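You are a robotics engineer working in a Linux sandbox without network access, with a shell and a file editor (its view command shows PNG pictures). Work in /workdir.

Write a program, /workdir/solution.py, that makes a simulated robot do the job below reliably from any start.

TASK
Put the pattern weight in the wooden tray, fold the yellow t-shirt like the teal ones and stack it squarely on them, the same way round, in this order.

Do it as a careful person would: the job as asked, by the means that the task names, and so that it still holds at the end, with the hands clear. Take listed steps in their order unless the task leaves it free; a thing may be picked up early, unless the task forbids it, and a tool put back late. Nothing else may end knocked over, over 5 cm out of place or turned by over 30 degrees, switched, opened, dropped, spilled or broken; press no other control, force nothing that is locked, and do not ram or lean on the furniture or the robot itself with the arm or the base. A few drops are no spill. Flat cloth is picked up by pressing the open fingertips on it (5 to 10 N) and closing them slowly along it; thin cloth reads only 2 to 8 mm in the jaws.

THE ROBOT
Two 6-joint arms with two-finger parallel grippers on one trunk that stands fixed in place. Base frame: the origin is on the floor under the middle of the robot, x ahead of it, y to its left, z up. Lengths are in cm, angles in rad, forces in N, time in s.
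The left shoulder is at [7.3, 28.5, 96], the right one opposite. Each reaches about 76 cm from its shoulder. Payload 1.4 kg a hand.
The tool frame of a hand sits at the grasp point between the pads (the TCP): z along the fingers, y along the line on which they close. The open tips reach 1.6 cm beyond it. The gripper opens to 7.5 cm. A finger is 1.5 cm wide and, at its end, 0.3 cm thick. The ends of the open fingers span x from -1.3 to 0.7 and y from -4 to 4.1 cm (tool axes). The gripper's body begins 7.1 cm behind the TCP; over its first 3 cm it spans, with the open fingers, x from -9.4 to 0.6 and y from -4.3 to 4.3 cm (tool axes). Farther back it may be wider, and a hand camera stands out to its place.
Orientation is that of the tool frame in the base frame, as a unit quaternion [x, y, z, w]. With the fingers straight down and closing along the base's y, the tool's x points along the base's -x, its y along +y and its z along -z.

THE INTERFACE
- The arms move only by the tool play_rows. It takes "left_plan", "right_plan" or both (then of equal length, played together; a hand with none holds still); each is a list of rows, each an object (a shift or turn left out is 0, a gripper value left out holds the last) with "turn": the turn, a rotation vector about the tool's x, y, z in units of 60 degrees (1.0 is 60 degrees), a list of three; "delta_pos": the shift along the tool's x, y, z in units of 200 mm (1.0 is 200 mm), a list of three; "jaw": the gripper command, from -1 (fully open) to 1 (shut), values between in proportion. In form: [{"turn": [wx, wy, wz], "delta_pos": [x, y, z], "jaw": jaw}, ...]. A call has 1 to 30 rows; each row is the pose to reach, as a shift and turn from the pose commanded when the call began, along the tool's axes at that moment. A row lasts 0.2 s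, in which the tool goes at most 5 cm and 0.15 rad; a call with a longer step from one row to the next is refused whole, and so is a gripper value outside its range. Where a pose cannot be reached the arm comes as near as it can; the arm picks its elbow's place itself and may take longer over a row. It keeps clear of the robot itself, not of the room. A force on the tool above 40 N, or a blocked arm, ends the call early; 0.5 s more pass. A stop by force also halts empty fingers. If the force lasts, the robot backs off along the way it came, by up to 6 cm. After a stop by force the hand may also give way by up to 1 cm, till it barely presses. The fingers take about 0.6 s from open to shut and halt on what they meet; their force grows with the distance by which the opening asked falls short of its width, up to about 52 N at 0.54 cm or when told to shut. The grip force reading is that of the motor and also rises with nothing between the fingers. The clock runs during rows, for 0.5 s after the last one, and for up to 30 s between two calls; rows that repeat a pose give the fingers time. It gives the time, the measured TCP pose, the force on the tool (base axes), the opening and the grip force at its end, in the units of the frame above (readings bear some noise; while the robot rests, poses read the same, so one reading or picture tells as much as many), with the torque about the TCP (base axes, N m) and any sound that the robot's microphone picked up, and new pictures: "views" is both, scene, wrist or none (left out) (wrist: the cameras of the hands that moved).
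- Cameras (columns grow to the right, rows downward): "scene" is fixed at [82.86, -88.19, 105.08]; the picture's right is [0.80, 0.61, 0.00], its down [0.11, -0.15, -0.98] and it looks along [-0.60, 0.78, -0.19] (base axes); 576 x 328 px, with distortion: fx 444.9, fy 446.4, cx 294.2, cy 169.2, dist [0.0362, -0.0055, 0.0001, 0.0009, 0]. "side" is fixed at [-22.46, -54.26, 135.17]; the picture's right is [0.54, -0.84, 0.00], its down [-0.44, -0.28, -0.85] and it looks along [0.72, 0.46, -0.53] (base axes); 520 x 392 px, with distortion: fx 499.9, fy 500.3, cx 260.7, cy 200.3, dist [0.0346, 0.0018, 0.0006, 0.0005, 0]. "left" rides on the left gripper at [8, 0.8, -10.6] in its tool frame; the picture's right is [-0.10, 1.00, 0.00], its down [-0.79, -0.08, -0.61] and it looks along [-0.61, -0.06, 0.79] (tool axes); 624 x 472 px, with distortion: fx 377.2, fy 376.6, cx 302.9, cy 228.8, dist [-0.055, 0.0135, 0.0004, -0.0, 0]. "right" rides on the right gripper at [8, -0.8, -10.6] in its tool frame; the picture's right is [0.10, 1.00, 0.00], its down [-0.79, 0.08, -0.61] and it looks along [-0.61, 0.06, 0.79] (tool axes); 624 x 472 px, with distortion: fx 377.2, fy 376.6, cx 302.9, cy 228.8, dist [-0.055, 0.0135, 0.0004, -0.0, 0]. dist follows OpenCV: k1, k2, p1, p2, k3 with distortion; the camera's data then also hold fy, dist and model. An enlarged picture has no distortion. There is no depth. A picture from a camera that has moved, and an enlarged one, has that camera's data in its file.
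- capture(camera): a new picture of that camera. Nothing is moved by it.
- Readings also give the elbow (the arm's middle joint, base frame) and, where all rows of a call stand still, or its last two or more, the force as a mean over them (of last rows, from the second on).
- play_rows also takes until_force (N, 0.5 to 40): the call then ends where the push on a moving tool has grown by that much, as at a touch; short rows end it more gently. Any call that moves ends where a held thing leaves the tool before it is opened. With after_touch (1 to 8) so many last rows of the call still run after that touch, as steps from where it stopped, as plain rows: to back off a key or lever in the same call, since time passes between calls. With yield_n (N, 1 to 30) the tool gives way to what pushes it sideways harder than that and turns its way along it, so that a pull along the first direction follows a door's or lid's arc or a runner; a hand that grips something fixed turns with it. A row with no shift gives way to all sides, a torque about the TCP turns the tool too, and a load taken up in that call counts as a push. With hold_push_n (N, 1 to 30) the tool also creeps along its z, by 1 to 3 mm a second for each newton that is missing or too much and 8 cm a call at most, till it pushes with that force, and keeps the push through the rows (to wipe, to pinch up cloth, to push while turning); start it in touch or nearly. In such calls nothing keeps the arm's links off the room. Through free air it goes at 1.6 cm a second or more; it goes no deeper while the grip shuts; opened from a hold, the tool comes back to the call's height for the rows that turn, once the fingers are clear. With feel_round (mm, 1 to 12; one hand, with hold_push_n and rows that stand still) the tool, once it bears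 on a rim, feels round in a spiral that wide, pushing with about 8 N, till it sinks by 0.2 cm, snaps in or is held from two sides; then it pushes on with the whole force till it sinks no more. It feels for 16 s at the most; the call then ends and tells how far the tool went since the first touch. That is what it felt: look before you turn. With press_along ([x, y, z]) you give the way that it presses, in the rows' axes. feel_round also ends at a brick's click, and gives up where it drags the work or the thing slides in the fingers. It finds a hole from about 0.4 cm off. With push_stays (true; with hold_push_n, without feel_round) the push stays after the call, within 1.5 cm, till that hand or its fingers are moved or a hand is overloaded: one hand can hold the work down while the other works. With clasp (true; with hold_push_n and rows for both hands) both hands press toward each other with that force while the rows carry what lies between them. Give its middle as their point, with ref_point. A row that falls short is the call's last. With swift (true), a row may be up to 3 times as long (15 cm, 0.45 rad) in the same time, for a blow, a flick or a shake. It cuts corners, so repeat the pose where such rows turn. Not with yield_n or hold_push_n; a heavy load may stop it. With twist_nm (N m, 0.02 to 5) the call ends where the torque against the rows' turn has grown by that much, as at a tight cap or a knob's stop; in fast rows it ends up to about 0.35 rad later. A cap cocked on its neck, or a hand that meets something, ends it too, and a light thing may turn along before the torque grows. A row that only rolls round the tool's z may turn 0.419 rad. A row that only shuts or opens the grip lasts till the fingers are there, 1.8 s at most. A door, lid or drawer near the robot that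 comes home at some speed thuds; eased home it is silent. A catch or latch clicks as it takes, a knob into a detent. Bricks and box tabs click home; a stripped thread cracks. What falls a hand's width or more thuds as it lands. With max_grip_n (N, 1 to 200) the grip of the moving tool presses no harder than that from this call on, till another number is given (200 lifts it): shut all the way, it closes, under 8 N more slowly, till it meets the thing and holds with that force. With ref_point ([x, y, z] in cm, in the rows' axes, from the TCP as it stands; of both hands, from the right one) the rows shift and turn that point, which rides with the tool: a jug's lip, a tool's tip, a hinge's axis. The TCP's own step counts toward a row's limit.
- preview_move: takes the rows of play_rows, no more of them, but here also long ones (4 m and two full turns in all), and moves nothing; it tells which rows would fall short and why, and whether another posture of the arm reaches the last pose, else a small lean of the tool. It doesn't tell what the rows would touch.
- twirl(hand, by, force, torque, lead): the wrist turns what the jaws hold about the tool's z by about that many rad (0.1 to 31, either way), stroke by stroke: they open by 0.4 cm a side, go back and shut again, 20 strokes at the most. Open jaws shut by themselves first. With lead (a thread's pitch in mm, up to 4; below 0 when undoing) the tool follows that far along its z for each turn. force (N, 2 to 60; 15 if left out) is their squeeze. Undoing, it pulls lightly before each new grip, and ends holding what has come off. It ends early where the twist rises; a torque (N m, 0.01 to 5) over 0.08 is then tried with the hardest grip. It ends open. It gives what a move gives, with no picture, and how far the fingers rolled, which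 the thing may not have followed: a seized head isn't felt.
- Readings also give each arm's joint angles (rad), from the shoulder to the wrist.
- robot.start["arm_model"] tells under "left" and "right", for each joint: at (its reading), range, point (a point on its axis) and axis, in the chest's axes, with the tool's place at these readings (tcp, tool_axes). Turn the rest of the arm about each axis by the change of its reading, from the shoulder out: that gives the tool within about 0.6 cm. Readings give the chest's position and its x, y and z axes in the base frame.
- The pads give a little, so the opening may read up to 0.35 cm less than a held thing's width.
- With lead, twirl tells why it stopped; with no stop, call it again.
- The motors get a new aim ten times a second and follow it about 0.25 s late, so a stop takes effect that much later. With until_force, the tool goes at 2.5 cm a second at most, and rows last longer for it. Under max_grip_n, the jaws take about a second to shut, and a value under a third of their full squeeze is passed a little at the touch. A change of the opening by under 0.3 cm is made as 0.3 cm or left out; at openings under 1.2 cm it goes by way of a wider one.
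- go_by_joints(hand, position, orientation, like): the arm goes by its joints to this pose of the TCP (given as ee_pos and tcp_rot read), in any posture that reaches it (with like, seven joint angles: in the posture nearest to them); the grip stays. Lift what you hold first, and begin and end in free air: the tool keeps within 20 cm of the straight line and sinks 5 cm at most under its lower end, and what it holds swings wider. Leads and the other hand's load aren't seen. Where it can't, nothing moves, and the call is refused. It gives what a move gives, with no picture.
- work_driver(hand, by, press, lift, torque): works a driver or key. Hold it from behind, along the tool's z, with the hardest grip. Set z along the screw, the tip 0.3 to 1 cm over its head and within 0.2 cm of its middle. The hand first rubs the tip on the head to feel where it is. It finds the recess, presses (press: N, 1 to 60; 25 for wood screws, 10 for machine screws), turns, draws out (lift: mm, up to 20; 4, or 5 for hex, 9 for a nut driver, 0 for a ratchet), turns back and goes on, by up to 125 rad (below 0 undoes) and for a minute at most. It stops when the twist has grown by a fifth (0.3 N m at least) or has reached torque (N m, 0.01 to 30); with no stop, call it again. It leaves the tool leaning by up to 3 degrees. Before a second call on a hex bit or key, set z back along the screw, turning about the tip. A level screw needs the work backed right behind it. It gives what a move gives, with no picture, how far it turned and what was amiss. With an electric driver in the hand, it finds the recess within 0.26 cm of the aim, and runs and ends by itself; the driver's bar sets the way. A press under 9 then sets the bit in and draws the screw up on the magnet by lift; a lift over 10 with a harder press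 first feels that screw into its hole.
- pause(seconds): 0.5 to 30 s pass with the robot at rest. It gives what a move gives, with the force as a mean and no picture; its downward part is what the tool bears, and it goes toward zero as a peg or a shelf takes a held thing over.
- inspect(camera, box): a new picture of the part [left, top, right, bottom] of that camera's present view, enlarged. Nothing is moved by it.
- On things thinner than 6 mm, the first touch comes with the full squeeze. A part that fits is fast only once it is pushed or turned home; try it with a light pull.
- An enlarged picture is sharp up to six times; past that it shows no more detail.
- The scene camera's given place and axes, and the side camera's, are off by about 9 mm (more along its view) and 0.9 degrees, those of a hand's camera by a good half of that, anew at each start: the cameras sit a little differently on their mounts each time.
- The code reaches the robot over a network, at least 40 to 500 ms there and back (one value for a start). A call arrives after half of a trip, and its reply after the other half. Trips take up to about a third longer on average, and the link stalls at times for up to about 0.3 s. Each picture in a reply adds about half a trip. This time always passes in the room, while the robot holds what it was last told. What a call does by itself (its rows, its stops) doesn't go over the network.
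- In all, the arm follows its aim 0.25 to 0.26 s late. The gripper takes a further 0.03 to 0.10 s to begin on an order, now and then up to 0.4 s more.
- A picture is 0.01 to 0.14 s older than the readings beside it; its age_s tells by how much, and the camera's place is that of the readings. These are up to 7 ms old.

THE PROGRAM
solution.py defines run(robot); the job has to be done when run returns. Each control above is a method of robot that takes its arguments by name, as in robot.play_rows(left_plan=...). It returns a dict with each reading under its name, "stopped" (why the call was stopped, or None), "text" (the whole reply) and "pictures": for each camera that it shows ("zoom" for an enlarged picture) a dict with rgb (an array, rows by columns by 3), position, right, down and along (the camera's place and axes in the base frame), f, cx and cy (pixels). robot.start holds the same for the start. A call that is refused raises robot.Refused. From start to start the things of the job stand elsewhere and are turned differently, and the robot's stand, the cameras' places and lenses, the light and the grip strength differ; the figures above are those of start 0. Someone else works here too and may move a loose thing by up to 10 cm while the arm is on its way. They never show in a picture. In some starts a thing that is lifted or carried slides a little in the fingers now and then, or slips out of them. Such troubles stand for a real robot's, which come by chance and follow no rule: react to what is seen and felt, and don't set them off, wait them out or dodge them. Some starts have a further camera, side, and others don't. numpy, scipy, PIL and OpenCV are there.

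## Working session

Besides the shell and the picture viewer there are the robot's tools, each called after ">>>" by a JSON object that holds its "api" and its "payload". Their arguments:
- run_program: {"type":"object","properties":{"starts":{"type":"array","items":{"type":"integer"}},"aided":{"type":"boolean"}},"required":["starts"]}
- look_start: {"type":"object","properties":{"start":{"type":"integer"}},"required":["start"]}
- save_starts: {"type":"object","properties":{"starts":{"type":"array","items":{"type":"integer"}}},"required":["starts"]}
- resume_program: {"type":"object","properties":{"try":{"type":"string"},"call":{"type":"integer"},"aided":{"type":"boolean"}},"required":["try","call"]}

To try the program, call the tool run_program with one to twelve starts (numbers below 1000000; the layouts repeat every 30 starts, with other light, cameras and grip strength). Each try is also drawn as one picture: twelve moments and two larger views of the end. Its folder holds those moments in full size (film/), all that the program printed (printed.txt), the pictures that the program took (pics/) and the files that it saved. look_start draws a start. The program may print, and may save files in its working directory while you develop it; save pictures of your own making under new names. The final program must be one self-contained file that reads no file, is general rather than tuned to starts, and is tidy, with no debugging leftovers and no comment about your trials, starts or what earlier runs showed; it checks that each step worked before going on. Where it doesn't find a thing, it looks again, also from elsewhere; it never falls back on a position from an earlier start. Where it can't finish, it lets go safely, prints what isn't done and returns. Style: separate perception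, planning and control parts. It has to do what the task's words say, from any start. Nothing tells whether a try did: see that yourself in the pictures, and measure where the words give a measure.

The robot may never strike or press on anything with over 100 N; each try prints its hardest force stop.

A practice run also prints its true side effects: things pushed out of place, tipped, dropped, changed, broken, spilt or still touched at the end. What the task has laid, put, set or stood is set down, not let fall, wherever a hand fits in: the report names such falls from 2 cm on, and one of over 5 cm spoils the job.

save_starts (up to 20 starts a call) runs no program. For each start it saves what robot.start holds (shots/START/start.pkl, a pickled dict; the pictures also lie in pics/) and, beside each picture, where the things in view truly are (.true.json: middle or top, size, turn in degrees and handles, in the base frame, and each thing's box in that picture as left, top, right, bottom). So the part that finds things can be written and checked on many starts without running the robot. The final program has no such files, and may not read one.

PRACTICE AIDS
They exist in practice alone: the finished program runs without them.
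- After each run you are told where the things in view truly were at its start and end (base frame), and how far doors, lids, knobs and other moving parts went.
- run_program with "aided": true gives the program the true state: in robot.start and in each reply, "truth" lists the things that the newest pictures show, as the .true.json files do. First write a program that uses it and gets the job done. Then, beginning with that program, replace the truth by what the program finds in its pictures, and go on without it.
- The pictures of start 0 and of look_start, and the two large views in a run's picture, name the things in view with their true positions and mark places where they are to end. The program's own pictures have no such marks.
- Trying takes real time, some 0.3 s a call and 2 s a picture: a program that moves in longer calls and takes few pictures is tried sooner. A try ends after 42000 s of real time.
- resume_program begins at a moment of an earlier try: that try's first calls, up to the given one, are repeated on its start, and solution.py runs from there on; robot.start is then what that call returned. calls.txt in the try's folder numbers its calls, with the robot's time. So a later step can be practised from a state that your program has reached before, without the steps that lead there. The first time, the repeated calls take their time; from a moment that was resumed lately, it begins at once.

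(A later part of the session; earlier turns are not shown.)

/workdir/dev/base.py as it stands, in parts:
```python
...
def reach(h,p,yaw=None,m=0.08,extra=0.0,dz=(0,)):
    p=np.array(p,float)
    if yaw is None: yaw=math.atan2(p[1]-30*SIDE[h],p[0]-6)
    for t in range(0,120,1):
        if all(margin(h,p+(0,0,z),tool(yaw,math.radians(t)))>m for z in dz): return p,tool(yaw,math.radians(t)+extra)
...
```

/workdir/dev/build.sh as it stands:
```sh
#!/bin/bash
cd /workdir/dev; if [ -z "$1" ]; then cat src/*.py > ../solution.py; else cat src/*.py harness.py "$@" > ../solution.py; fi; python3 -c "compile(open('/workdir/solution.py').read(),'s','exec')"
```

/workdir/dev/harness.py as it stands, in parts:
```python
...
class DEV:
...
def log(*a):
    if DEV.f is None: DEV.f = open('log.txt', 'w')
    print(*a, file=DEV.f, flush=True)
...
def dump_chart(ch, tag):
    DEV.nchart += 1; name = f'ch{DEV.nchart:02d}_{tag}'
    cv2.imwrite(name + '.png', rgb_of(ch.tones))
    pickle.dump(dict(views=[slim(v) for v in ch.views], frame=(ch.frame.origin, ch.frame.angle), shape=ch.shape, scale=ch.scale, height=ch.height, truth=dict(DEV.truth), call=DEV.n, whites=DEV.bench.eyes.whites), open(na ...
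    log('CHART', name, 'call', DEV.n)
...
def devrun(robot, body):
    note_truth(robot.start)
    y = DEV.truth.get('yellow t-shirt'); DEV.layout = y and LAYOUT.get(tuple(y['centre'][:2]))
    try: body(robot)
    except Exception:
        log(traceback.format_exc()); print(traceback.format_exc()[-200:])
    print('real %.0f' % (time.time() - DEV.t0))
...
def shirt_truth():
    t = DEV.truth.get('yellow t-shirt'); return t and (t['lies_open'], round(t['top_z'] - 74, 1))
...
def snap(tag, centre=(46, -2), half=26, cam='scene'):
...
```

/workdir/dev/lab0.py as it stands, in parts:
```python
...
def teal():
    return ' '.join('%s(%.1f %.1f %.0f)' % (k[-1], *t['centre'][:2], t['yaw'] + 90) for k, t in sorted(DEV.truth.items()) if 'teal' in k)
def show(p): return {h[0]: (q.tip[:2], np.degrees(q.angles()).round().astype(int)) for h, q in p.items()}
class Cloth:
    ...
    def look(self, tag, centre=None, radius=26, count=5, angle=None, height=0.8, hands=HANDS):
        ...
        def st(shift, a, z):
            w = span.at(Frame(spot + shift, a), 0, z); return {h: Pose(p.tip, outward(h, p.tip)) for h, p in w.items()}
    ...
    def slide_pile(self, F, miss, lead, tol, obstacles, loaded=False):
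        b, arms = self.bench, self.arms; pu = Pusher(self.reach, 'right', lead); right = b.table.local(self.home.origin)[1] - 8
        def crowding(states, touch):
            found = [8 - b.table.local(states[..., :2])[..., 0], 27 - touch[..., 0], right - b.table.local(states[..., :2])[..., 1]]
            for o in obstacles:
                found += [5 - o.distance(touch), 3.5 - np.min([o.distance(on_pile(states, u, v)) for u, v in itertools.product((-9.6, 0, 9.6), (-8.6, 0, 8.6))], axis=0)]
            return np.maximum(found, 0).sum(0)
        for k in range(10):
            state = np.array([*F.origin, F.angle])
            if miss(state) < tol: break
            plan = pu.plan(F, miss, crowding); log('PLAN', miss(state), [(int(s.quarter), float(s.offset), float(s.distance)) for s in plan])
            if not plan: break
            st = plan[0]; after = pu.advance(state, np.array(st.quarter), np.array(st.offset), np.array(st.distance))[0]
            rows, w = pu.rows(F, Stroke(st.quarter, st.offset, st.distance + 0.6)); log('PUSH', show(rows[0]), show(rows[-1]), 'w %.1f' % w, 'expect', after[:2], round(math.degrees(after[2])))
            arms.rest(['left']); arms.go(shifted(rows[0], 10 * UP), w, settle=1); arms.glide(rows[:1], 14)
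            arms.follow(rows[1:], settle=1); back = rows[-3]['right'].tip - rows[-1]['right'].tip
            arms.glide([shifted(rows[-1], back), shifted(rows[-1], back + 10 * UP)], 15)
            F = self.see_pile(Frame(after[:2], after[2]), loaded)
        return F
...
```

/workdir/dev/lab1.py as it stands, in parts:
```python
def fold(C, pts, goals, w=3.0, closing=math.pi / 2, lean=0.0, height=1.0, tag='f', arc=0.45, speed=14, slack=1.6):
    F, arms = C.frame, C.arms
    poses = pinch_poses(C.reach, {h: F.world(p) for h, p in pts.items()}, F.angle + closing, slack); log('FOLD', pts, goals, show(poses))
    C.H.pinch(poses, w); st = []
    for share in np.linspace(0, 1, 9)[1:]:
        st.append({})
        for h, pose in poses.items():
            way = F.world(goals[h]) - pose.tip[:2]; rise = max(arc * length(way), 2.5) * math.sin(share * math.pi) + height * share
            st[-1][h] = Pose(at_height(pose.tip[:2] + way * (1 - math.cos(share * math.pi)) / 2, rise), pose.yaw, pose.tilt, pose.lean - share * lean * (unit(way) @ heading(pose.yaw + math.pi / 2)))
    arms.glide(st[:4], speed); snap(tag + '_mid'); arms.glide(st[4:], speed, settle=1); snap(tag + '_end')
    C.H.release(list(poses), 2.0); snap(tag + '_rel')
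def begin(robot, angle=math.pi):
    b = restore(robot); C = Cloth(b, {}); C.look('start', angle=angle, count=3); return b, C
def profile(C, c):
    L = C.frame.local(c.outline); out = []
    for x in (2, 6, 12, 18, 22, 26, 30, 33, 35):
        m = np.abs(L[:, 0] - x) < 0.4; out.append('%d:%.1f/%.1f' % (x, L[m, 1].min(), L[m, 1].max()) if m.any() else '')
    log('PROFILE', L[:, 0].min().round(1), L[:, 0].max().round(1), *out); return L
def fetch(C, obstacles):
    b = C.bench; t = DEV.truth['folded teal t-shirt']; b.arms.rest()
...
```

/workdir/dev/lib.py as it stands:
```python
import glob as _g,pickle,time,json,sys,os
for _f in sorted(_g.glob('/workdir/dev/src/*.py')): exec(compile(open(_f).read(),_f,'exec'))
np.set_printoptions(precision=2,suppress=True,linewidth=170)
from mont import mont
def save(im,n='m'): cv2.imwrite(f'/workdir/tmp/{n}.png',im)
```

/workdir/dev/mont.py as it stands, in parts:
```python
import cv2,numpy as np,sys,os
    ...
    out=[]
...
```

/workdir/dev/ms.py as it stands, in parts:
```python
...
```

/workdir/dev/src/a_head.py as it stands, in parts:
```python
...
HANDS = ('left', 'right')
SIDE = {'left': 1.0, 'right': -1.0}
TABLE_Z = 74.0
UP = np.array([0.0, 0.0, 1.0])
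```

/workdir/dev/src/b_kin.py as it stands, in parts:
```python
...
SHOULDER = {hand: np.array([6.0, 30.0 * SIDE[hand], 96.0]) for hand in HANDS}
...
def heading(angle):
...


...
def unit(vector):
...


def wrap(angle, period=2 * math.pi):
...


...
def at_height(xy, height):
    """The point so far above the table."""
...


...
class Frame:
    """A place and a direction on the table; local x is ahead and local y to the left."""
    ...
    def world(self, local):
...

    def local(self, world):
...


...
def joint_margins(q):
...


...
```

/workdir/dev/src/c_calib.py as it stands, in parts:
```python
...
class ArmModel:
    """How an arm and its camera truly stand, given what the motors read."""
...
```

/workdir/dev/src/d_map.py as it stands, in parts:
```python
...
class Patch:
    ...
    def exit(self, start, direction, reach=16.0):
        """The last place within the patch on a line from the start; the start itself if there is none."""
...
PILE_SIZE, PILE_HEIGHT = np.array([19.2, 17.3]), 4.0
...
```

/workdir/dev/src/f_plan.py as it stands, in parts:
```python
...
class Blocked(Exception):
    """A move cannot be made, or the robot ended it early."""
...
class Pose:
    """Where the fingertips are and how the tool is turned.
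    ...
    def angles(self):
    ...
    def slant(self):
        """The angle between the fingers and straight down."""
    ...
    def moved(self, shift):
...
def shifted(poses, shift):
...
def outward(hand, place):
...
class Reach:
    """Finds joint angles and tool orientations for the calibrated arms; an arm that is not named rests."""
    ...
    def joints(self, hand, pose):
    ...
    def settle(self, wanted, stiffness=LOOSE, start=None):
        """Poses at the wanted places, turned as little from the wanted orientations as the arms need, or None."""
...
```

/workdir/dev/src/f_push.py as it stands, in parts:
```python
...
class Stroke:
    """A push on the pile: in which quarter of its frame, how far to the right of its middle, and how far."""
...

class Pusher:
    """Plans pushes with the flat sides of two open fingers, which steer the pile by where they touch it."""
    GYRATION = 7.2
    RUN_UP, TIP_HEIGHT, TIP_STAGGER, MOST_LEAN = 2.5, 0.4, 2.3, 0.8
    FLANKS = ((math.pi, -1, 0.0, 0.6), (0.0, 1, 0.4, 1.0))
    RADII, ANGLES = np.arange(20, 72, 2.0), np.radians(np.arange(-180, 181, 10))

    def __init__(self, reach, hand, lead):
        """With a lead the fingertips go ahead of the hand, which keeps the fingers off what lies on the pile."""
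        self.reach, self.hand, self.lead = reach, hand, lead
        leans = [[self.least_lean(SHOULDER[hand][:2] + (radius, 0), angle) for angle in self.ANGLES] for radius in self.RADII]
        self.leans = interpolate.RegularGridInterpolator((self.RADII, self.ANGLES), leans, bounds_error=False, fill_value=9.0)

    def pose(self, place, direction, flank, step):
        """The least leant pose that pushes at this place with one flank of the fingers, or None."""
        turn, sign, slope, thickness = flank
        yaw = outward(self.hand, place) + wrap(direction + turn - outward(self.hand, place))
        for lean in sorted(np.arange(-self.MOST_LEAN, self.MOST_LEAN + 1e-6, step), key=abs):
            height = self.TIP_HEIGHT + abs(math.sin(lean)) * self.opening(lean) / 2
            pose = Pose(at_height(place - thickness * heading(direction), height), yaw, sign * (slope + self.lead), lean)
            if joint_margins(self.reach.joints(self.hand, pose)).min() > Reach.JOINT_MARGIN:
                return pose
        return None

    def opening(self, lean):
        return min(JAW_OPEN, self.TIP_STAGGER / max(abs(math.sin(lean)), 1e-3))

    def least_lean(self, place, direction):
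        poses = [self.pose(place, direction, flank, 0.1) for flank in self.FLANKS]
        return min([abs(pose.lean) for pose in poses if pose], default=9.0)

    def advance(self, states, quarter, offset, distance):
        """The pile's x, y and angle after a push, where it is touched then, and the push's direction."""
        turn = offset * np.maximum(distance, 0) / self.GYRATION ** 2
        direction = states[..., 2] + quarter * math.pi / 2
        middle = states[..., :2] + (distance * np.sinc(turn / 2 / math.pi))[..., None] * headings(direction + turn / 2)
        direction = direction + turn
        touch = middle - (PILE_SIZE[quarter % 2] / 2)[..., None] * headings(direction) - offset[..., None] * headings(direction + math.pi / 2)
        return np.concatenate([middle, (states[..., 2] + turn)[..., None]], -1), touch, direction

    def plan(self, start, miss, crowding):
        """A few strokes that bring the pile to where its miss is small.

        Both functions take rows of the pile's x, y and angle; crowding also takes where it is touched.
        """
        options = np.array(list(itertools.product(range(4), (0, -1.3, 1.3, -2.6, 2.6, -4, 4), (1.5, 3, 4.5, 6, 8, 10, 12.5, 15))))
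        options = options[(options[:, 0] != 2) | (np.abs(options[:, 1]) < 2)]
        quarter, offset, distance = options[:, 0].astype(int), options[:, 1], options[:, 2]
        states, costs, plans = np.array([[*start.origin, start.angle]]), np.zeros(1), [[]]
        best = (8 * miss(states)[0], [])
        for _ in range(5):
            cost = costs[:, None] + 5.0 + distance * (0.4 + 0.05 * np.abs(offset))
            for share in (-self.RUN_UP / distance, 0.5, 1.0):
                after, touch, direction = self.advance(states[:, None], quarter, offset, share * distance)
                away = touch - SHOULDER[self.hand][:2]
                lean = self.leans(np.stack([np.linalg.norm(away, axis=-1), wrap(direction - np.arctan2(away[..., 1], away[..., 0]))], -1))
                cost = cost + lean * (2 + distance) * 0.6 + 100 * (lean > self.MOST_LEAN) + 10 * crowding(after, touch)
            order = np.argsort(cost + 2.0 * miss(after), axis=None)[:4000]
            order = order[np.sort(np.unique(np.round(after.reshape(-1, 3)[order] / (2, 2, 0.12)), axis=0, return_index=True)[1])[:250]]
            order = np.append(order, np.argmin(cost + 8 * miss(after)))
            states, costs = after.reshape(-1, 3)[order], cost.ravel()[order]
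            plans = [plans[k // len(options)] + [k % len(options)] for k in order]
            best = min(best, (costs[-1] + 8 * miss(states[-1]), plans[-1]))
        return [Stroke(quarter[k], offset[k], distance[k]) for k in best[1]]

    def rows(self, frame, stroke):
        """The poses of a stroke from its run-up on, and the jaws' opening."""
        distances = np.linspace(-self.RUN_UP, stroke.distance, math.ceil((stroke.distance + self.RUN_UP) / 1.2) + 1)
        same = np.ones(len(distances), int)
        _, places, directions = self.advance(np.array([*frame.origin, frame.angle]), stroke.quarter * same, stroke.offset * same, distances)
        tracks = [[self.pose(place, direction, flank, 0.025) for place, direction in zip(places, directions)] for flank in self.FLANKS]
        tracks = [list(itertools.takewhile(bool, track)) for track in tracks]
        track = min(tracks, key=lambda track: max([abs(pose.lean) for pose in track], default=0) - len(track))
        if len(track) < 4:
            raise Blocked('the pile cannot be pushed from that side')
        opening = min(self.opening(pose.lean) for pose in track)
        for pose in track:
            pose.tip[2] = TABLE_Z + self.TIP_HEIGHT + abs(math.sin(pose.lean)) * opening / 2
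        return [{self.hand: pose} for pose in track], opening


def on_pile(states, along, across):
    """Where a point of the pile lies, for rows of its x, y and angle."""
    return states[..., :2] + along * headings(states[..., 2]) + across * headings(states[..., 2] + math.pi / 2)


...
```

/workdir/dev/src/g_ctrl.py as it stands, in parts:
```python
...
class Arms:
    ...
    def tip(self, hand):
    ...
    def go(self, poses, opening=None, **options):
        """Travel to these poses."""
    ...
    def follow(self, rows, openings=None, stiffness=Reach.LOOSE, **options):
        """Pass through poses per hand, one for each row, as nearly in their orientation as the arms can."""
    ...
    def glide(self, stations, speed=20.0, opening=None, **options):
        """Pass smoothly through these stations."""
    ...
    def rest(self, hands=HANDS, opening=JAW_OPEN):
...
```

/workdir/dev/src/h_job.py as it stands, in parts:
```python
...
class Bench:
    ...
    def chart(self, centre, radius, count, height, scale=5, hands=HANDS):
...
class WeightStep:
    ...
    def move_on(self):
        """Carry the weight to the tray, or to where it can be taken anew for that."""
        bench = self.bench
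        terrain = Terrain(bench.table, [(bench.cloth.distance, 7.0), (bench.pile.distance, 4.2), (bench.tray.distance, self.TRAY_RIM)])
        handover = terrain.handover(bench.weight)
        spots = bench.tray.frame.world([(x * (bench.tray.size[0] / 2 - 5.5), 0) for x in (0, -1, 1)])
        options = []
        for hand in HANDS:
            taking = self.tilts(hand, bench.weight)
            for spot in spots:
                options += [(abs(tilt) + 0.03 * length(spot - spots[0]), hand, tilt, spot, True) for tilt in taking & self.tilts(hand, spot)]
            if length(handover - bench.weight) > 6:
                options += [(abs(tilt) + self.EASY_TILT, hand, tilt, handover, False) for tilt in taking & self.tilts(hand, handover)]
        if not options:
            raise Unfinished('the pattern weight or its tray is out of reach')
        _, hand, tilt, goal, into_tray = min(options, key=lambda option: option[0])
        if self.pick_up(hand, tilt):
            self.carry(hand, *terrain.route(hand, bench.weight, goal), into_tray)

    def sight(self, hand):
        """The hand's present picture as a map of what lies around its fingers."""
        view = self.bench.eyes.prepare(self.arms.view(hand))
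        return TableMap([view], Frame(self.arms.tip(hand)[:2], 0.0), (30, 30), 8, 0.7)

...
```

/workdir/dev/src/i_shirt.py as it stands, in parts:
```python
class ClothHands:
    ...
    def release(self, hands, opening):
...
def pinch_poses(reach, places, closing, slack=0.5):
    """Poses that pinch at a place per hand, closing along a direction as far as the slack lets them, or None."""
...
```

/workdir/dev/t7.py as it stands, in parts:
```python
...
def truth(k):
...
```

View /workdir/tmp/m.png

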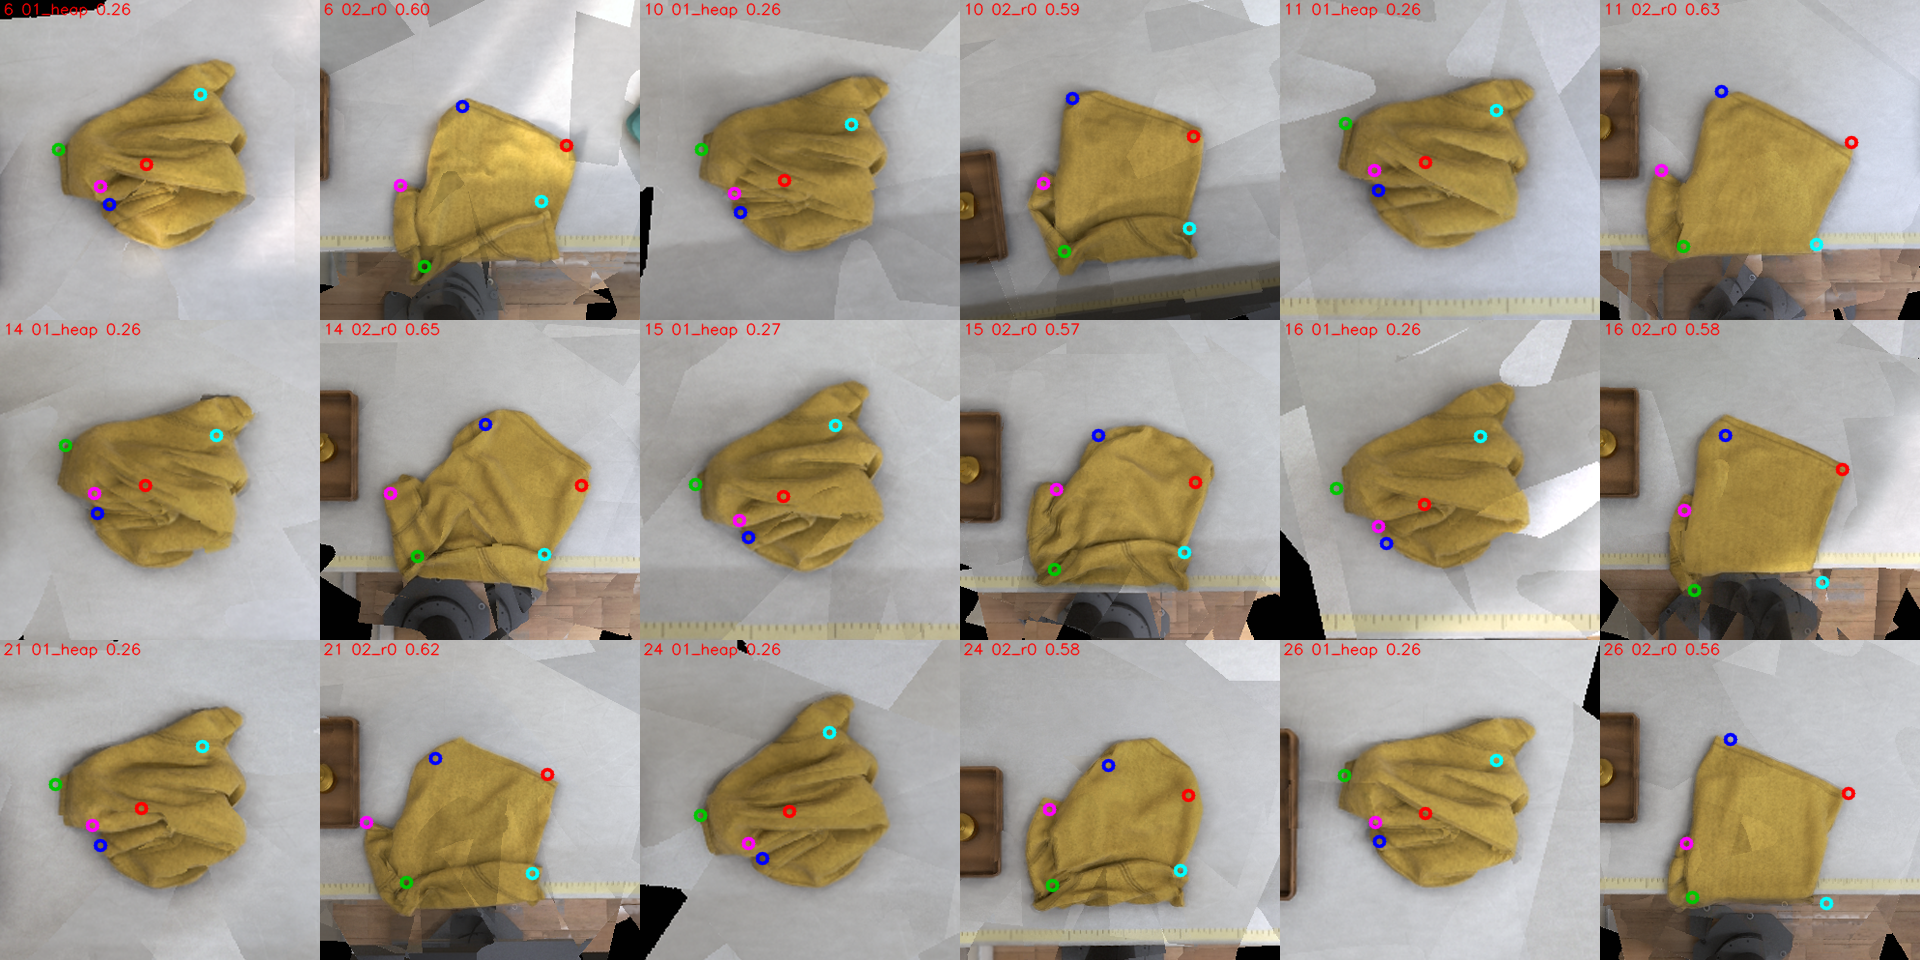

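```bash
cd /workdir/dev; cat ed.py; python3 - <<'E'
s=open('src/f_push.py').read()
a=s.index('class Pusher:');b=s.index('    def advance(')
s=s[:a]+'''class Pusher:
    """Plans pushes with the shut fingertips, which go ahead of the hand so that they touch the lowest shirt only."""
    GYRATION = 7.2
    RUN_UP, TIP_HEIGHT, LEAD, LEAST_LEAD = 2.5, 0.7, 0.55, 0.1
    RADII, ANGLES = np.arange(20, 72, 2.5), np.radians(np.arange(-180, 181, 15))
    SLANTS = sorted(itertools.product(np.arange(-0.6, 0.7, 0.15), (0.55, 0.4, 0.25, 0.1, 0.7, 0.85)),
                    key=lambda slant: abs(slant[0]) + 4 * abs(slant[1] - 0.55))

    def __init__(self, reach, hand):
        self.reach, self.hand = reach, hand
        leads = [[self.best_lead(SHOULDER[hand][:2] + (radius, 0), angle) for angle in self.ANGLES] for radius in self.RADII]
        self.leads = interpolate.RegularGridInterpolator((self.RADII, self.ANGLES), leads, bounds_error=False, fill_value=-1.0)

    def pose(self, place, direction, side, tilt=0.0, lead=LEAD):
        """The pose that pushes at this place with the back of one finger or the other."""
        yaw = outward(self.hand, place) + wrap(direction + side * math.pi / 2 - outward(self.hand, place))
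        return Pose(at_height(place - 0.3 * heading(direction), self.TIP_HEIGHT), yaw, tilt, side * lead)

    def best_lead(self, place, direction):
        for (tilt, lead), side in itertools.product(self.SLANTS, (1, -1)):
            if joint_margins(self.reach.joints(self.hand, self.pose(place, direction, side, tilt, lead))).min() > Reach.JOINT_MARGIN:
                return min(lead, self.LEAD)
        return -1.0

'''+s[b:]
s=s.replace('''lean = self.leans(np''','''lead = self.leads(np''').replace('''cost = cost + lean * (2 + distance) * 0.6 + 100 * (lean > self.MOST_LEAN) + 10''','''cost = cost + (self.LEAD - lead) * (2 + distance) + 100 * (lead < self.LEAST_LEAD) + 10''').replace('(1.5, 3, 4.5, 6, 8, 10, 12.5, 15)','(1.5, 3, 4.5, 6, 8, 10)')
a=s.index('        tracks = [[self.pose');b=s.index('def on_pile')
s=s[:a]+'''        options = []
        for side in (1, -1):
            track = []
            for place, direction in zip(places, directions):
                poses = self.reach.settle({self.hand: self.pose(place, direction, side)}, np.array([3.0, 0.7, 2.0]), track[-1] if track else None)
                if poses is None or side * poses[self.hand].lean < 0:
                    break
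                track.append(poses)
            turned = [abs(wrap(poses[self.hand].yaw - outward(self.hand, places[0]))) for poses in track]
            options.append((max(turned, default=0) - len(track), side, track))
        track = min(options)[2]
        if len(track) < 4:
            raise Blocked('the pile cannot be pushed from that side')
        return track


'''+s[b:]
s=s.replace('''"""The poses of a stroke from its run-up on, and the jaws' opening."""''','''"""The poses of a stroke from its run-up on."""''')
open('src/f_push.py','w').write(s)
s=open('lab0.py').read()
s=s.replace("pu = Pusher(self.reach, 'right', lead)","pu = Pusher(self.reach, 'right')").replace("rows, w = pu.rows(F, Stroke(st.quarter, st.offset, st.distance + 0.6));","rows, w = pu.rows(F, Stroke(st.quarter, st.offset, st.distance + 0.3)), 0.0;")
open('lab0.py','w').write(s)
E
cat >> lab1.py <<'E'
def edge_pinch(C, poses, w, outs, rise=8.0, keep=1.0):
    """pinch with the inner finger standing still"""
    arms, P = C.arms, 1.0
    arms.rest([h for h in HANDS if h not in poses]); arms.go(shifted(poses, rise * UP), w, settle=1)
    arms.follow([shifted(poses, z * UP) for z in [0.75 * rise, 0.3 * rise + 0.8, 1.2, 0.7, 0.1, -P / 2, -P, -P]], stiffness=Reach.LEVEL)
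    ws = np.linspace(w, 0, 6)[1:]
    rows = [{h: p.moved(np.array([*(-outs[h] * keep * (w - x) / 2), -P])) for h, p in poses.items()} for x in [*ws, 0, 0]]
    arms.follow(rows, list(ws), Reach.LEVEL); log('HELD', [arms.opening(h) for h in poses])
    return shifted(rows[-1], P * UP)
def carry_near(C, pile, G, pts, w, closing, drop, end, tag='lay', over=2.0, pz=1.0, point=0.0):
    """G: frame on the fold edge that points away from the robot; hang the packet by its fold and lay it moving toward the robot"""
    arms = C.arms
    poses = pinch_poses(C.reach, {h: G.world(p) for h, p in pts.items()}, G.angle + closing, 2.0); log('TAKE', pts, show(poses))
    poses = edge_pinch(C, poses, w, {h: heading(G.angle) if closing == 0 else SIDE[h] * heading(G.angle + math.pi / 2) for h in HANDS}); snap(tag + '_pinch', G.origin)
    ys = {h: G.local(p.tip[:2])[1] for h, p in poses.items()}
    def at(B, u, z, point=0.0): return {h: Pose(at_height(B.world((u, ys[h])), z), p.yaw + wrap(B.angle - G.angle), p.tilt + (point if closing else 0), p.lean - (0 if closing else SIDE[h] * point)) for h, p in poses.items()}
    top = PILE_HEIGHT + drop + 3
    arms.glide([at(G, -2.5, 3), at(G, -6, 0.75 * drop), at(G, -9, top)], 18, settle=1); snap(tag + '_up', G.world((-9, 0)))
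    u0 = end + drop + over
    arms.glide([at(pile, u0, top)], 16, settle=3); snap(tag + '_over', pile.origin)
    arms.glide([at(pile, u0 - 0.7, PILE_HEIGHT + drop), at(pile, (u0 + end) / 2 - 1, PILE_HEIGHT + drop / 2 + 1, point / 2)], 12); snap(tag + '_mid', pile.origin)
    arms.glide([at(pile, end + 1.5, PILE_HEIGHT + 3, point), at(pile, end, PILE_HEIGHT + pz, point)], 12, settle=1); snap(tag + '_down', pile.origin)
    C.H.release(HANDS, 3.0); snap(tag + '_rel', pile.origin)
    dump_chart(C.bench.chart(pile.origin, 14, 4, 6.0, 8), 'laid'); log('LAID', shirt_truth(), DEV.truth['yellow t-shirt']['corners'], teal())
E
sed -i "s/arms.glide(st\[:4\], speed); snap(tag + '_mid'); arms.glide(st\[4:\], speed, settle=1); snap(tag + '_end')/(arms.glide(st[:4], speed), snap(tag + '_mid'), arms.glide(st[4:], speed, settle=1), snap(tag + '_end')) if tag else arms.glide(st, speed, settle=1)/; s/C.H.release(list(poses), 2.0); snap(tag + '_rel')/C.H.release(list(poses), 2.0); tag and snap(tag + '_rel')/" lab1.py
cat > l1.py <<'E'
def body(robot):
    b, C = begin(robot); F = C.frame; c = b.cloth
    fold(C, {'right': (1.5, 12.2), 'left': (1.5, -12.2)}, {'right': (1.5, 2.9), 'left': (1.5, -2.9)}, lean=-0.3, tag='')
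    for h, s in (('right', 1), ('left', -1)):
        p = F.local(c.exit(F.world((24.5, s * 6)), s * heading(F.angle + math.pi / 2), 18)) - (0, s * 1.1)
        fold(C, {h: p}, {h: (26.5, s * (18.0 - abs(p[1])))}, lean=-0.5, tag='', arc=0.38)
    c = C.look('strip', count=3); profile(C, c); log('FRAME', F)
    pile = fetch(C, [c, b.tray]); log('PILE', pile); b.arms.rest(); log('MARK', DEV.n)
    p = F.local(c.exit(F.world((10, 0)), -heading(F.angle))) + (1.3, 0)
    fold(C, {'right': p}, {'right': (33.0, 0)}, 3.0, height=2.5, tag='half', arc=0.42, speed=18)
    c = C.look('half', F.world((28, 0)), 15, 3, height=2.0); L = profile(C, c)
    x = np.percentile(L[np.abs(L[:, 1]) < 6, 0], 25); G = Frame(F.world((x, 0)), wrap(F.angle + math.pi)); w = 4.5
    pts = {h: G.local(c.exit(G.world((-8, SIDE[h] * 6.5)), heading(G.angle), 14)) - (w / 2 - 1.0, 0) for h in HANDS}
    carry_near(C, pile, G, pts, w, 0, 17.0, -8.0, point=0.4)
def run(robot): devrun(robot, body)
E
./build.sh st/017_25.py lab0.py lab1.py l1.py; cat > t10.py <<'E'
from lib import *
R=Reach({h:ArmModel(h) for h in HANDS});t=time.time();P=Pusher(R,'right');print(time.time()-t)
np.set_printoptions(linewidth=200)
for r,row in zip(P.RADII,P.leads.values): print(r,''.join(' .' if v<0 else '%2d'%(v*10) for v in row))
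t=time.time();pl=P.plan(Frame(np.array([56.3,-52.1]),0.),laying_miss,lambda s,t:0*s[...,0]);print(pl,time.time()-t)
for p in P.rows(Frame(np.array([56.3,-52.1]),0.),pl[0]): print(p['right'].tip,p['right'].angles())
E
python3 t10.py
```

```text
def sub(f,a,b,n=1):
    s=open(f).read(); assert a in s,(f,a); open(f,'w').write(s.replace(a,b,n))
def between(f,a,b,new):
    s=open(f).read(); i=s.index(a); j=s.index(b,i) if b else len(s); open(f,'w').write(s[:i]+new+s[j:])
0.3279428482055664
20.0  5 5 5 5 5 5 5 5 5 5 5 5 5 5 5 5 5 5 5 5 5 5 5 5 5
22.5  5 5 5 5 5 5 5 5 5 5 5 5 5 5 5 5 5 5 5 5 5 5 5 5 5
25.0  5 5 5 5 5 5 5 5 5 5 5 5 5 5 5 5 5 5 5 5 5 5 5 5 5
27.5  5 5 5 5 5 5 5 5 5 5 5 5 5 5 5 5 5 5 5 5 5 5 5 5 5
30.0  5 5 5 5 5 5 5 5 5 5 5 5 5 5 5 5 5 5 5 5 5 5 5 5 5
32.5  5 5 5 5 5 5 5 5 5 5 5 5 5 5 5 5 5 5 5 5 5 5 5 5 5
35.0  5 5 5 5 5 5 5 5 5 5 5 5 5 5 5 5 5 5 5 5 5 5 5 5 5
37.5  4 4 5 5 5 5 5 5 5 5 5 5 5 5 5 5 5 5 5 5 5 5 5 4 4
40.0  4 4 5 5 5 5 5 5 5 5 5 5 5 5 5 5 5 5 5 5 5 5 5 4 4
42.5  2 4 4 5 5 5 5 5 5 5 5 5 5 5 5 5 5 5 5 5 5 5 4 4 2
45.0  2 2 4 5 5 5 5 5 5 5 5 5 5 5 5 5 5 5 5 5 5 5 4 2 2
47.5  1 2 4 5 5 5 5 5 5 5 5 5 5 5 5 5 5 5 5 5 5 5 4 2 1
50.0  . 1 2 4 5 5 5 5 5 5 5 5 5 5 5 5 5 5 5 5 5 4 2 1 .
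52.5  . . 2 4 4 5 5 5 5 5 5 5 5 5 5 5 5 5 5 5 4 4 2 . .
55.0  . . 1 1 2 5 5 5 5 5 5 5 5 5 5 5 5 5 5 5 2 1 1 . .
57.5  . . . 1 2 4 5 5 5 5 5 5 5 5 5 5 5 5 5 4 2 1 . . .
60.0  . . . . 1 2 5 5 5 5 5 5 5 5 5 5 5 5 5 2 1 . . . .
62.5  . . . . . . 2 5 5 5 5 5 5 5 5 5 5 5 2 . . . . . .
65.0  . . . . . . . . 5 5 5 5 5 5 5 5 5 . . . . . . . .
67.5  . . . . . . . . . 5 5 5 5 5 5 5 . . . . . . . . .
70.0  . . . . . . . . . 5 5 5 5 5 5 5 . . . . . . . . .
[Stroke(quarter=np.int64(1), offset=np.float64(-4.0), distance=np.float64(3.0)), Stroke(quarter=np.int64(1), offset=np.float64(0.0), distance=np.float64(8.0)), Stroke(quarter=np.int64(1), offset=np.float64(1.3), distance=np.float64(10.0)), Stroke(quarter=np.int64(1), offset=np.float64(1.3), distance=np.float64(10.0)), Stroke(quarter=np.int64(1), offset=np.float64(0.0), distance=np.float64(10.0))] 0.16540145874023438
[ 52.3  -63.55  74.7 ] [-0.05  0.78 -0.41]
[ 52.3  -62.45  74.7 ] [-0.04  0.77 -0.42]
[ 52.3  -61.35  74.7 ] [-0.03  0.75 -0.44]
[ 51.78 -59.99  74.7 ] [-0.05  0.7  -0.49]
[ 51.17 -58.48  74.7 ] [-0.14  0.58 -0.53]
[ 50.7  -56.92  74.7 ] [-0.22  0.44 -0.55]
```

>>> {"api": "resume_program", "payload": {"try": "017_start25", "call": 143, "aided": true}}

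```text
start 25: the program ran to its end; ended at 605 s after 99 calls; force stops 0; side effects: ct pile was pushed out of place; picture: runs/020_start25/film.png
truly, at the start (base frame, cm): pattern weight middle [36.4, -32.6, 75.8], turned -33.0 degrees; wooden tray top [45.0, 22.5, 74.5], turned 90.0 degrees; yellow t-shirt middle [53.9, -4.4, 76.4], its own corners (two of the hem, then the upper outer ends) [[52.1, -2.3, 74.2], [47.7, 1.9, 74.3], [49.7, 2.9, 74.4], [59.7, -8.7, 74.1]], the middle of its top edge [54.0, 7.6, 74.2], 26% lying open; wooden tray middle [45.0, 22.5, 75.1], turned -90.0 degrees
truly, at the end (base frame, cm): pattern weight middle [44.5, 22.8, 76.3], turned 52.0 degrees; wooden tray top [45.0, 22.5, 74.5], turned 90.0 degrees; yellow t-shirt middle [54.8, -23.7, 79.0], its own corners (two of the hem, then the upper outer ends) [[50.3, -22.6, 78.2], [49.4, -20.7, 78.5], [54.3, -31.8, 77.3], [64.5, -10.7, 74.6]], the middle of its top edge [57.4, -23.8, 78.3], 37% lying open; folded teal t-shirt middle [53.2, -23.1, 77.0], turned -77.0 degrees; folded teal t-shirt middle [53.5, -22.7, 75.0], turned -78.0 degrees; wooden tray middle [45.0, 22.5, 75.1], turned -90.0 degrees
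real 730
```

```bash
cd /workdir/dev; python3 ms.py 020 'half|lay|strip|laid' 4 480 0.7; grep  "PROFILE\|SEE\|PUSH\|TAKE\|HELD\|LAID\|LOOK\|MARK\|rror" ../runs/020_start25/log.txt | cut -c1-200
```

```text
12
LOOK start (0.9, 3.3) -806 area 1037 score 78 Frame(origin=array([62. , -0.7]), angle=np.float64(3.3335788713091694))
LOOK strip (0.58, 4.1) -230 area 659 score 0 Frame(origin=array([62. , -0.7]), angle=np.float64(3.3335788713091694))
PROFILE -0.7 36.3 2:-11.3/8.2 6:-10.8/9.1 12:-9.0/9.3 18:-8.9/9.5 22:-8.8/9.6 26:-9.1/9.9 30:-9.1/9.7 33:-8.9/9.1 35:-8.3/6.6
SEE [ 56.3 -52.1] -1 [18.1 16.5] t(57.0 -53.0 -1) 0(57.6 -52.5 -3)
PUSH {'r': (array([ 53.5, -63.6]), array([ -4,  45, -23]))} {'r': (array([ 52.5, -57.2]), array([-10,  31, -30]))} w 0.0 expect [ 56.6 -49.2] -10
SEE [ 57.1 -50. ] -8 [18.2 16.5] t(57.6 -50.6 -9) 0(57.9 -50.6 -10)
PUSH {'r': (array([ 56.8, -61.5]), array([-11,  44, -26]))} {'r': (array([ 58.6, -54.2]), array([ -6,  39, -28]))} w 0.0 expect [ 57.4 -45.5] -1
SEE [ 57.6 -46.2] -2 [18.6 16.5] t(58.0 -46.8 -4) 0(58.4 -46.7 -5)
PUSH {'r': (array([ 58.5, -57.7]), array([ -4,  44, -25]))} {'r': (array([ 59.9, -44.4]), array([  8,  37, -28]))} w 0.0 expect [ 56.7 -36.2] 12
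SEE [ 57.  -36.5] 12 [18.3 17.1] t(57.5 -37.5 13) 0(57.8 -36.8 11)
PUSH {'r': (array([ 61.9, -47.1]), array([ 10,  44, -25]))} {'r': (array([ 61.4, -37. ]), array([ 28,  43, -23]))} w 0.0 expect [ 54.8 -30.9] 30
SEE [ 54.8 -31.2] 31 [18.5 17.3] t(55.7 -32.1 31) 0(55.8 -31.9 29)
PUSH {'r': (array([ 59.5, -41.7]), array([ 28,  42, -22]))} {'r': (array([ 51.9, -30.8]), array([ 16,   8, -32]))} w 0.0 expect [ 50.8 -22.1] 16
SEE [ 52.1 -22.4] 12 [18.3 17. ] t(53.2 -23.1 13) 0(53.5 -22.7 12)
MARK 64
LOOK half (0.35, 6.8) -2 area 379 score 0 Frame(origin=array([62. , -0.7]), angle=np.float64(3.3335788713091694))
PROFILE 9.1 36.2   12:-5.9/-1.3 18:-7.6/8.9 22:-8.9/9.2 26:-8.8/9.8 30:-8.8/9.5 33:-8.6/9.0 35:-8.2/6.4
TAKE {'left': array([-3.1,  6.5]), 'right': array([-4.7, -6.5])} {'l': (array([45.8,  2.7]), array([-48,  29,   8])), 'r': (array([ 46.7, -10.3]), array([62,  1, -9]))}
HELD [0.3, 0.24]
LAID (0.37, 8.9) [[42.7, -16.2, 79.1], [45.7, -34.4, 79.1], [61.2, -34.3, 75.5], [65.8, -10.1, 74.8]] t(53.2 -23.1 13) 0(53.5 -22.7 12)
```

View /workdir/tmp/m.png

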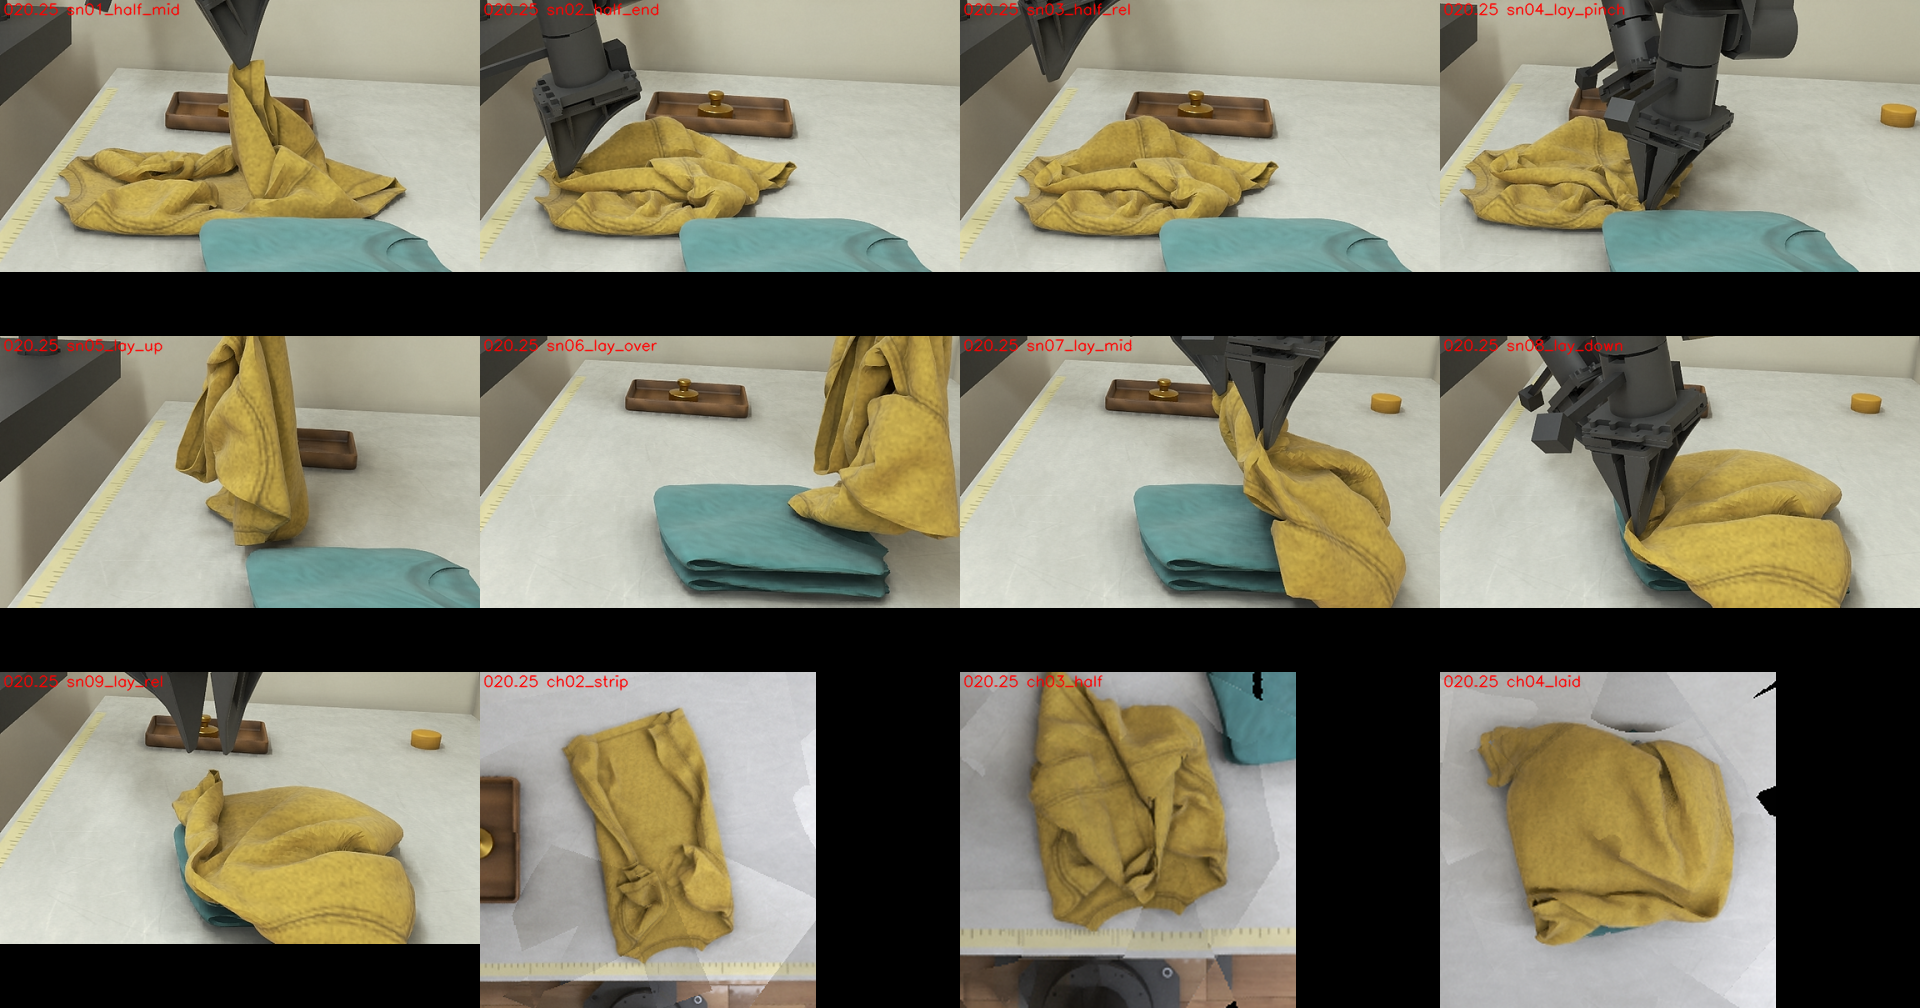

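```bash
cd /workdir/dev; cat >> lab1.py <<'E'
def roll(C, poses, goals, height, end, speed=14, tag='', lean=0.0, centre=None, snaps=(3, 6)):
    """carry what is pinched at a steady low height to the goals"""
    arms = C.arms; st = []
    for share, rise in ((0.03, 0.3), (0.12, 0.7), (0.25, 1), (0.45, 1), (0.6, 1), (0.75, 1), (0.9, 0.6), (1, 0)):
        st.append({})
        for h, p in poses.items():
            way = goals[h] - p.tip[:2]; base = (p.tip[2] - TABLE_Z) * (1 - share) + end * share
            st[-1][h] = Pose(at_height(p.tip[:2] + way * share, base + rise * height), p.yaw, p.tilt, p.lean - share * lean * (unit(way) @ heading(p.yaw + math.pi / 2)))
    k = 0
    for n in (snaps if tag else ()):
        arms.glide(st[k:n], speed); k = n; snap(f'{tag}_{n}', *(centre or ()))
    arms.glide(st[k:], speed, settle=1); tag and snap(tag + '_end', *(centre or ()))
E
cat > l1.py <<'E'
def body(robot):
    b, C = begin(robot); F = C.frame; c = b.cloth; X, Y = heading(F.angle), heading(F.angle + math.pi / 2)
    for h, s in (('right', 1), ('left', -1)):
        w = 4.0; p = c.exit(c.exit(F.world((19, s * 10.5)), -X, 24) + 1.1 * X, s * Y, 7) - s * (w / 2 - 1.0) * Y
        poses = pinch_poses(C.reach, {h: p}, F.angle + math.pi / 2, 1.6); log('TAKE', F.local(p), show(poses))
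        poses = edge_pinch(C, poses, w, {h: s * Y}, 6.0); z = (F.world((2, s * 8)), 12); snap('hem_pinch', *z)
        roll(C, poses, {h: F.world((1.5, s * 1.5))}, 3.5, 0.8, tag='hem' * (s > 0), lean=0.5, centre=z, snaps=(4,))
        C.H.release([h], 2.0); snap('hem_rel', *z)
    for h, s in (('right', 1), ('left', -1)):
        p = F.local(c.exit(F.world((24.5, s * 6)), s * Y, 18)) - (0, s * 1.1)
        fold(C, {h: p}, {h: (26.5, s * (17.5 - abs(p[1])))}, lean=0.6, tag='', arc=0.38)
    c = C.look('strip', count=3); profile(C, c); log('MARK', DEV.n); w = 3.5
    pts = {h: c.exit(F.world((26, s * 6.5)), X, 24) - (w / 2 - 0.8) * X for h, s in (('right', 1), ('left', -1))}
    poses = pinch_poses(C.reach, pts, F.angle, 2.0); log('TAKE', pts, show(poses))
    poses = edge_pinch(C, poses, w, {h: X for h in HANDS}, 7.0); snap('half_pinch')
    roll(C, poses, {h: F.world((2.0, F.local(p.tip[:2])[1])) for h, p in poses.items()}, 5.5, 2.5, tag='half')
    C.H.release(HANDS, 2.5); snap('half_rel')
    c = C.look('half', F.world((9, 0)), 14, 3, height=2.5); profile(C, c)
def run(robot): devrun(robot, body)
E
./build.sh st/017_25.py lab0.py lab1.py l1.py
```

```text
(no output)
```

>>> {"api": "resume_program", "payload": {"try": "017_start25", "call": 143, "aided": true}}

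```text
start 25: the program ran to its end; ended at 471 s after 50 calls; force stops 0; side effects: none; picture: runs/021_start25/film.png
truly, at the start (base frame, cm): pattern weight middle [36.4, -32.6, 75.8], turned -33.0 degrees; wooden tray top [45.0, 22.5, 74.5], turned 90.0 degrees; yellow t-shirt middle [53.9, -4.4, 76.4], its own corners (two of the hem, then the upper outer ends) [[52.1, -2.3, 74.2], [47.7, 1.9, 74.3], [49.7, 2.9, 74.4], [59.7, -8.7, 74.1]], the middle of its top edge [54.0, 7.6, 74.2], 26% lying open; wooden tray middle [45.0, 22.5, 75.1], turned -90.0 degrees
truly, at the end (base frame, cm): pattern weight middle [44.5, 22.8, 76.3], turned 52.0 degrees; wooden tray top [45.0, 22.5, 74.5], turned 90.0 degrees; yellow t-shirt middle [44.3, -4.7, 75.0], its own corners (two of the hem, then the upper outer ends) [[61.9, -0.3, 75.2], [62.2, -5.6, 75.7], [38.1, -8.0, 74.8], [37.7, -1.8, 75.6]], the middle of its top edge [27.9, -8.0, 74.2], 50% lying open; wooden tray middle [45.0, 22.5, 75.1], turned -90.0 degrees; folded teal t-shirt middle [57.6, -52.5, 75.0], turned -93.0 degrees; folded teal t-shirt middle [57.0, -53.0, 77.0], turned -91.0 degrees
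n send
    raise Blocked(self.reply['stopped'] or 'a pose is out of reach')
<run_path>.Blocked: stopped in row 5 (right hand): the held thing left the tool; the commanded pose is now the measured one

real 271
```

```bash
cd /workdir/dev; python3 ms.py 021 'hem|half|lay|strip|laid' 4 480 0.6; grep  "PROFILE\|SEE\|PUSH\|TAKE\|HELD\|LAID\|LOOK\|MARK\|rror\|roll" ../runs/021_start25/log.txt | cut -c1-200
```

```text
8
LOOK start (0.9, 3.3) -806 area 1036 score 78 Frame(origin=array([62. , -0.7]), angle=np.float64(3.3335788713091694))
TAKE [ 1.7 12.9] {'r': (array([ 62.8, -13.7]), array([12, 25,  0]))}
HELD [0.27]
11 t404 +1.9 R53 roll/glide/follow |r [62.  -8.2  3.4] e[ 0.3 -0.7 -0.4] F[-2 -1 -2] w0.27 
12 t406 +1.8 R64 roll/glide/follow |r [61.1 -3.   0.9] e[ 0.2 -0.5  0.1] F[-3 -1  2] w0.26 
TAKE [  1.5 -12.4] {'l': (array([58.2, 11.2]), array([10, 16,  0]))}
HELD [0.19]
19 t422 +2.7 R112 roll/glide/follow |l [60.   0.7  0.8] e[-0.2  0.2 -0. ] F[ 0 -1  2] w0.19 
LOOK strip (0.5, 4.0) -147 area 580 score 0 Frame(origin=array([62. , -0.7]), angle=np.float64(3.3335788713091694))
PROFILE -0.9 36.8 2:-6.6/5.2 6:-7.0/7.2 12:-8.6/7.8 18:-9.0/7.9 22:-8.9/8.4 26:-8.7/9.0 30:-8.6/9.4 33:-8.8/9.0 35:-8.5/7.6
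MARK 38
TAKE {'right': array([ 29.8, -13.6]), 'left': array([26.7, -1. ])} {'r': (array([ 29.8, -13.6]), array([61, 28, -8])), 'l': (array([26.7, -1. ]), array([-38,   1,   9]))}
HELD [0.0, 0.0]
42 t471 +2.6 R271 roll/glide/follow |l [35.1  0.8  6.1] e[-0.9 -0.1 -0. ] F[-1  0 -1] w0.00 |r [ 37.9 -11.4   5.8] e[-1.1  0.4 -0.3] F[0 0 0] w0.00 g2 stopped in row 5 (right hand): the held thing lef
    roll(C, poses, {h: F.world((2.0, F.local(p.tip[:2])[1])) for h, p in poses.items()}, 5.5, 2.5, tag='half')
  File "solution.py", line 1846, in roll
```

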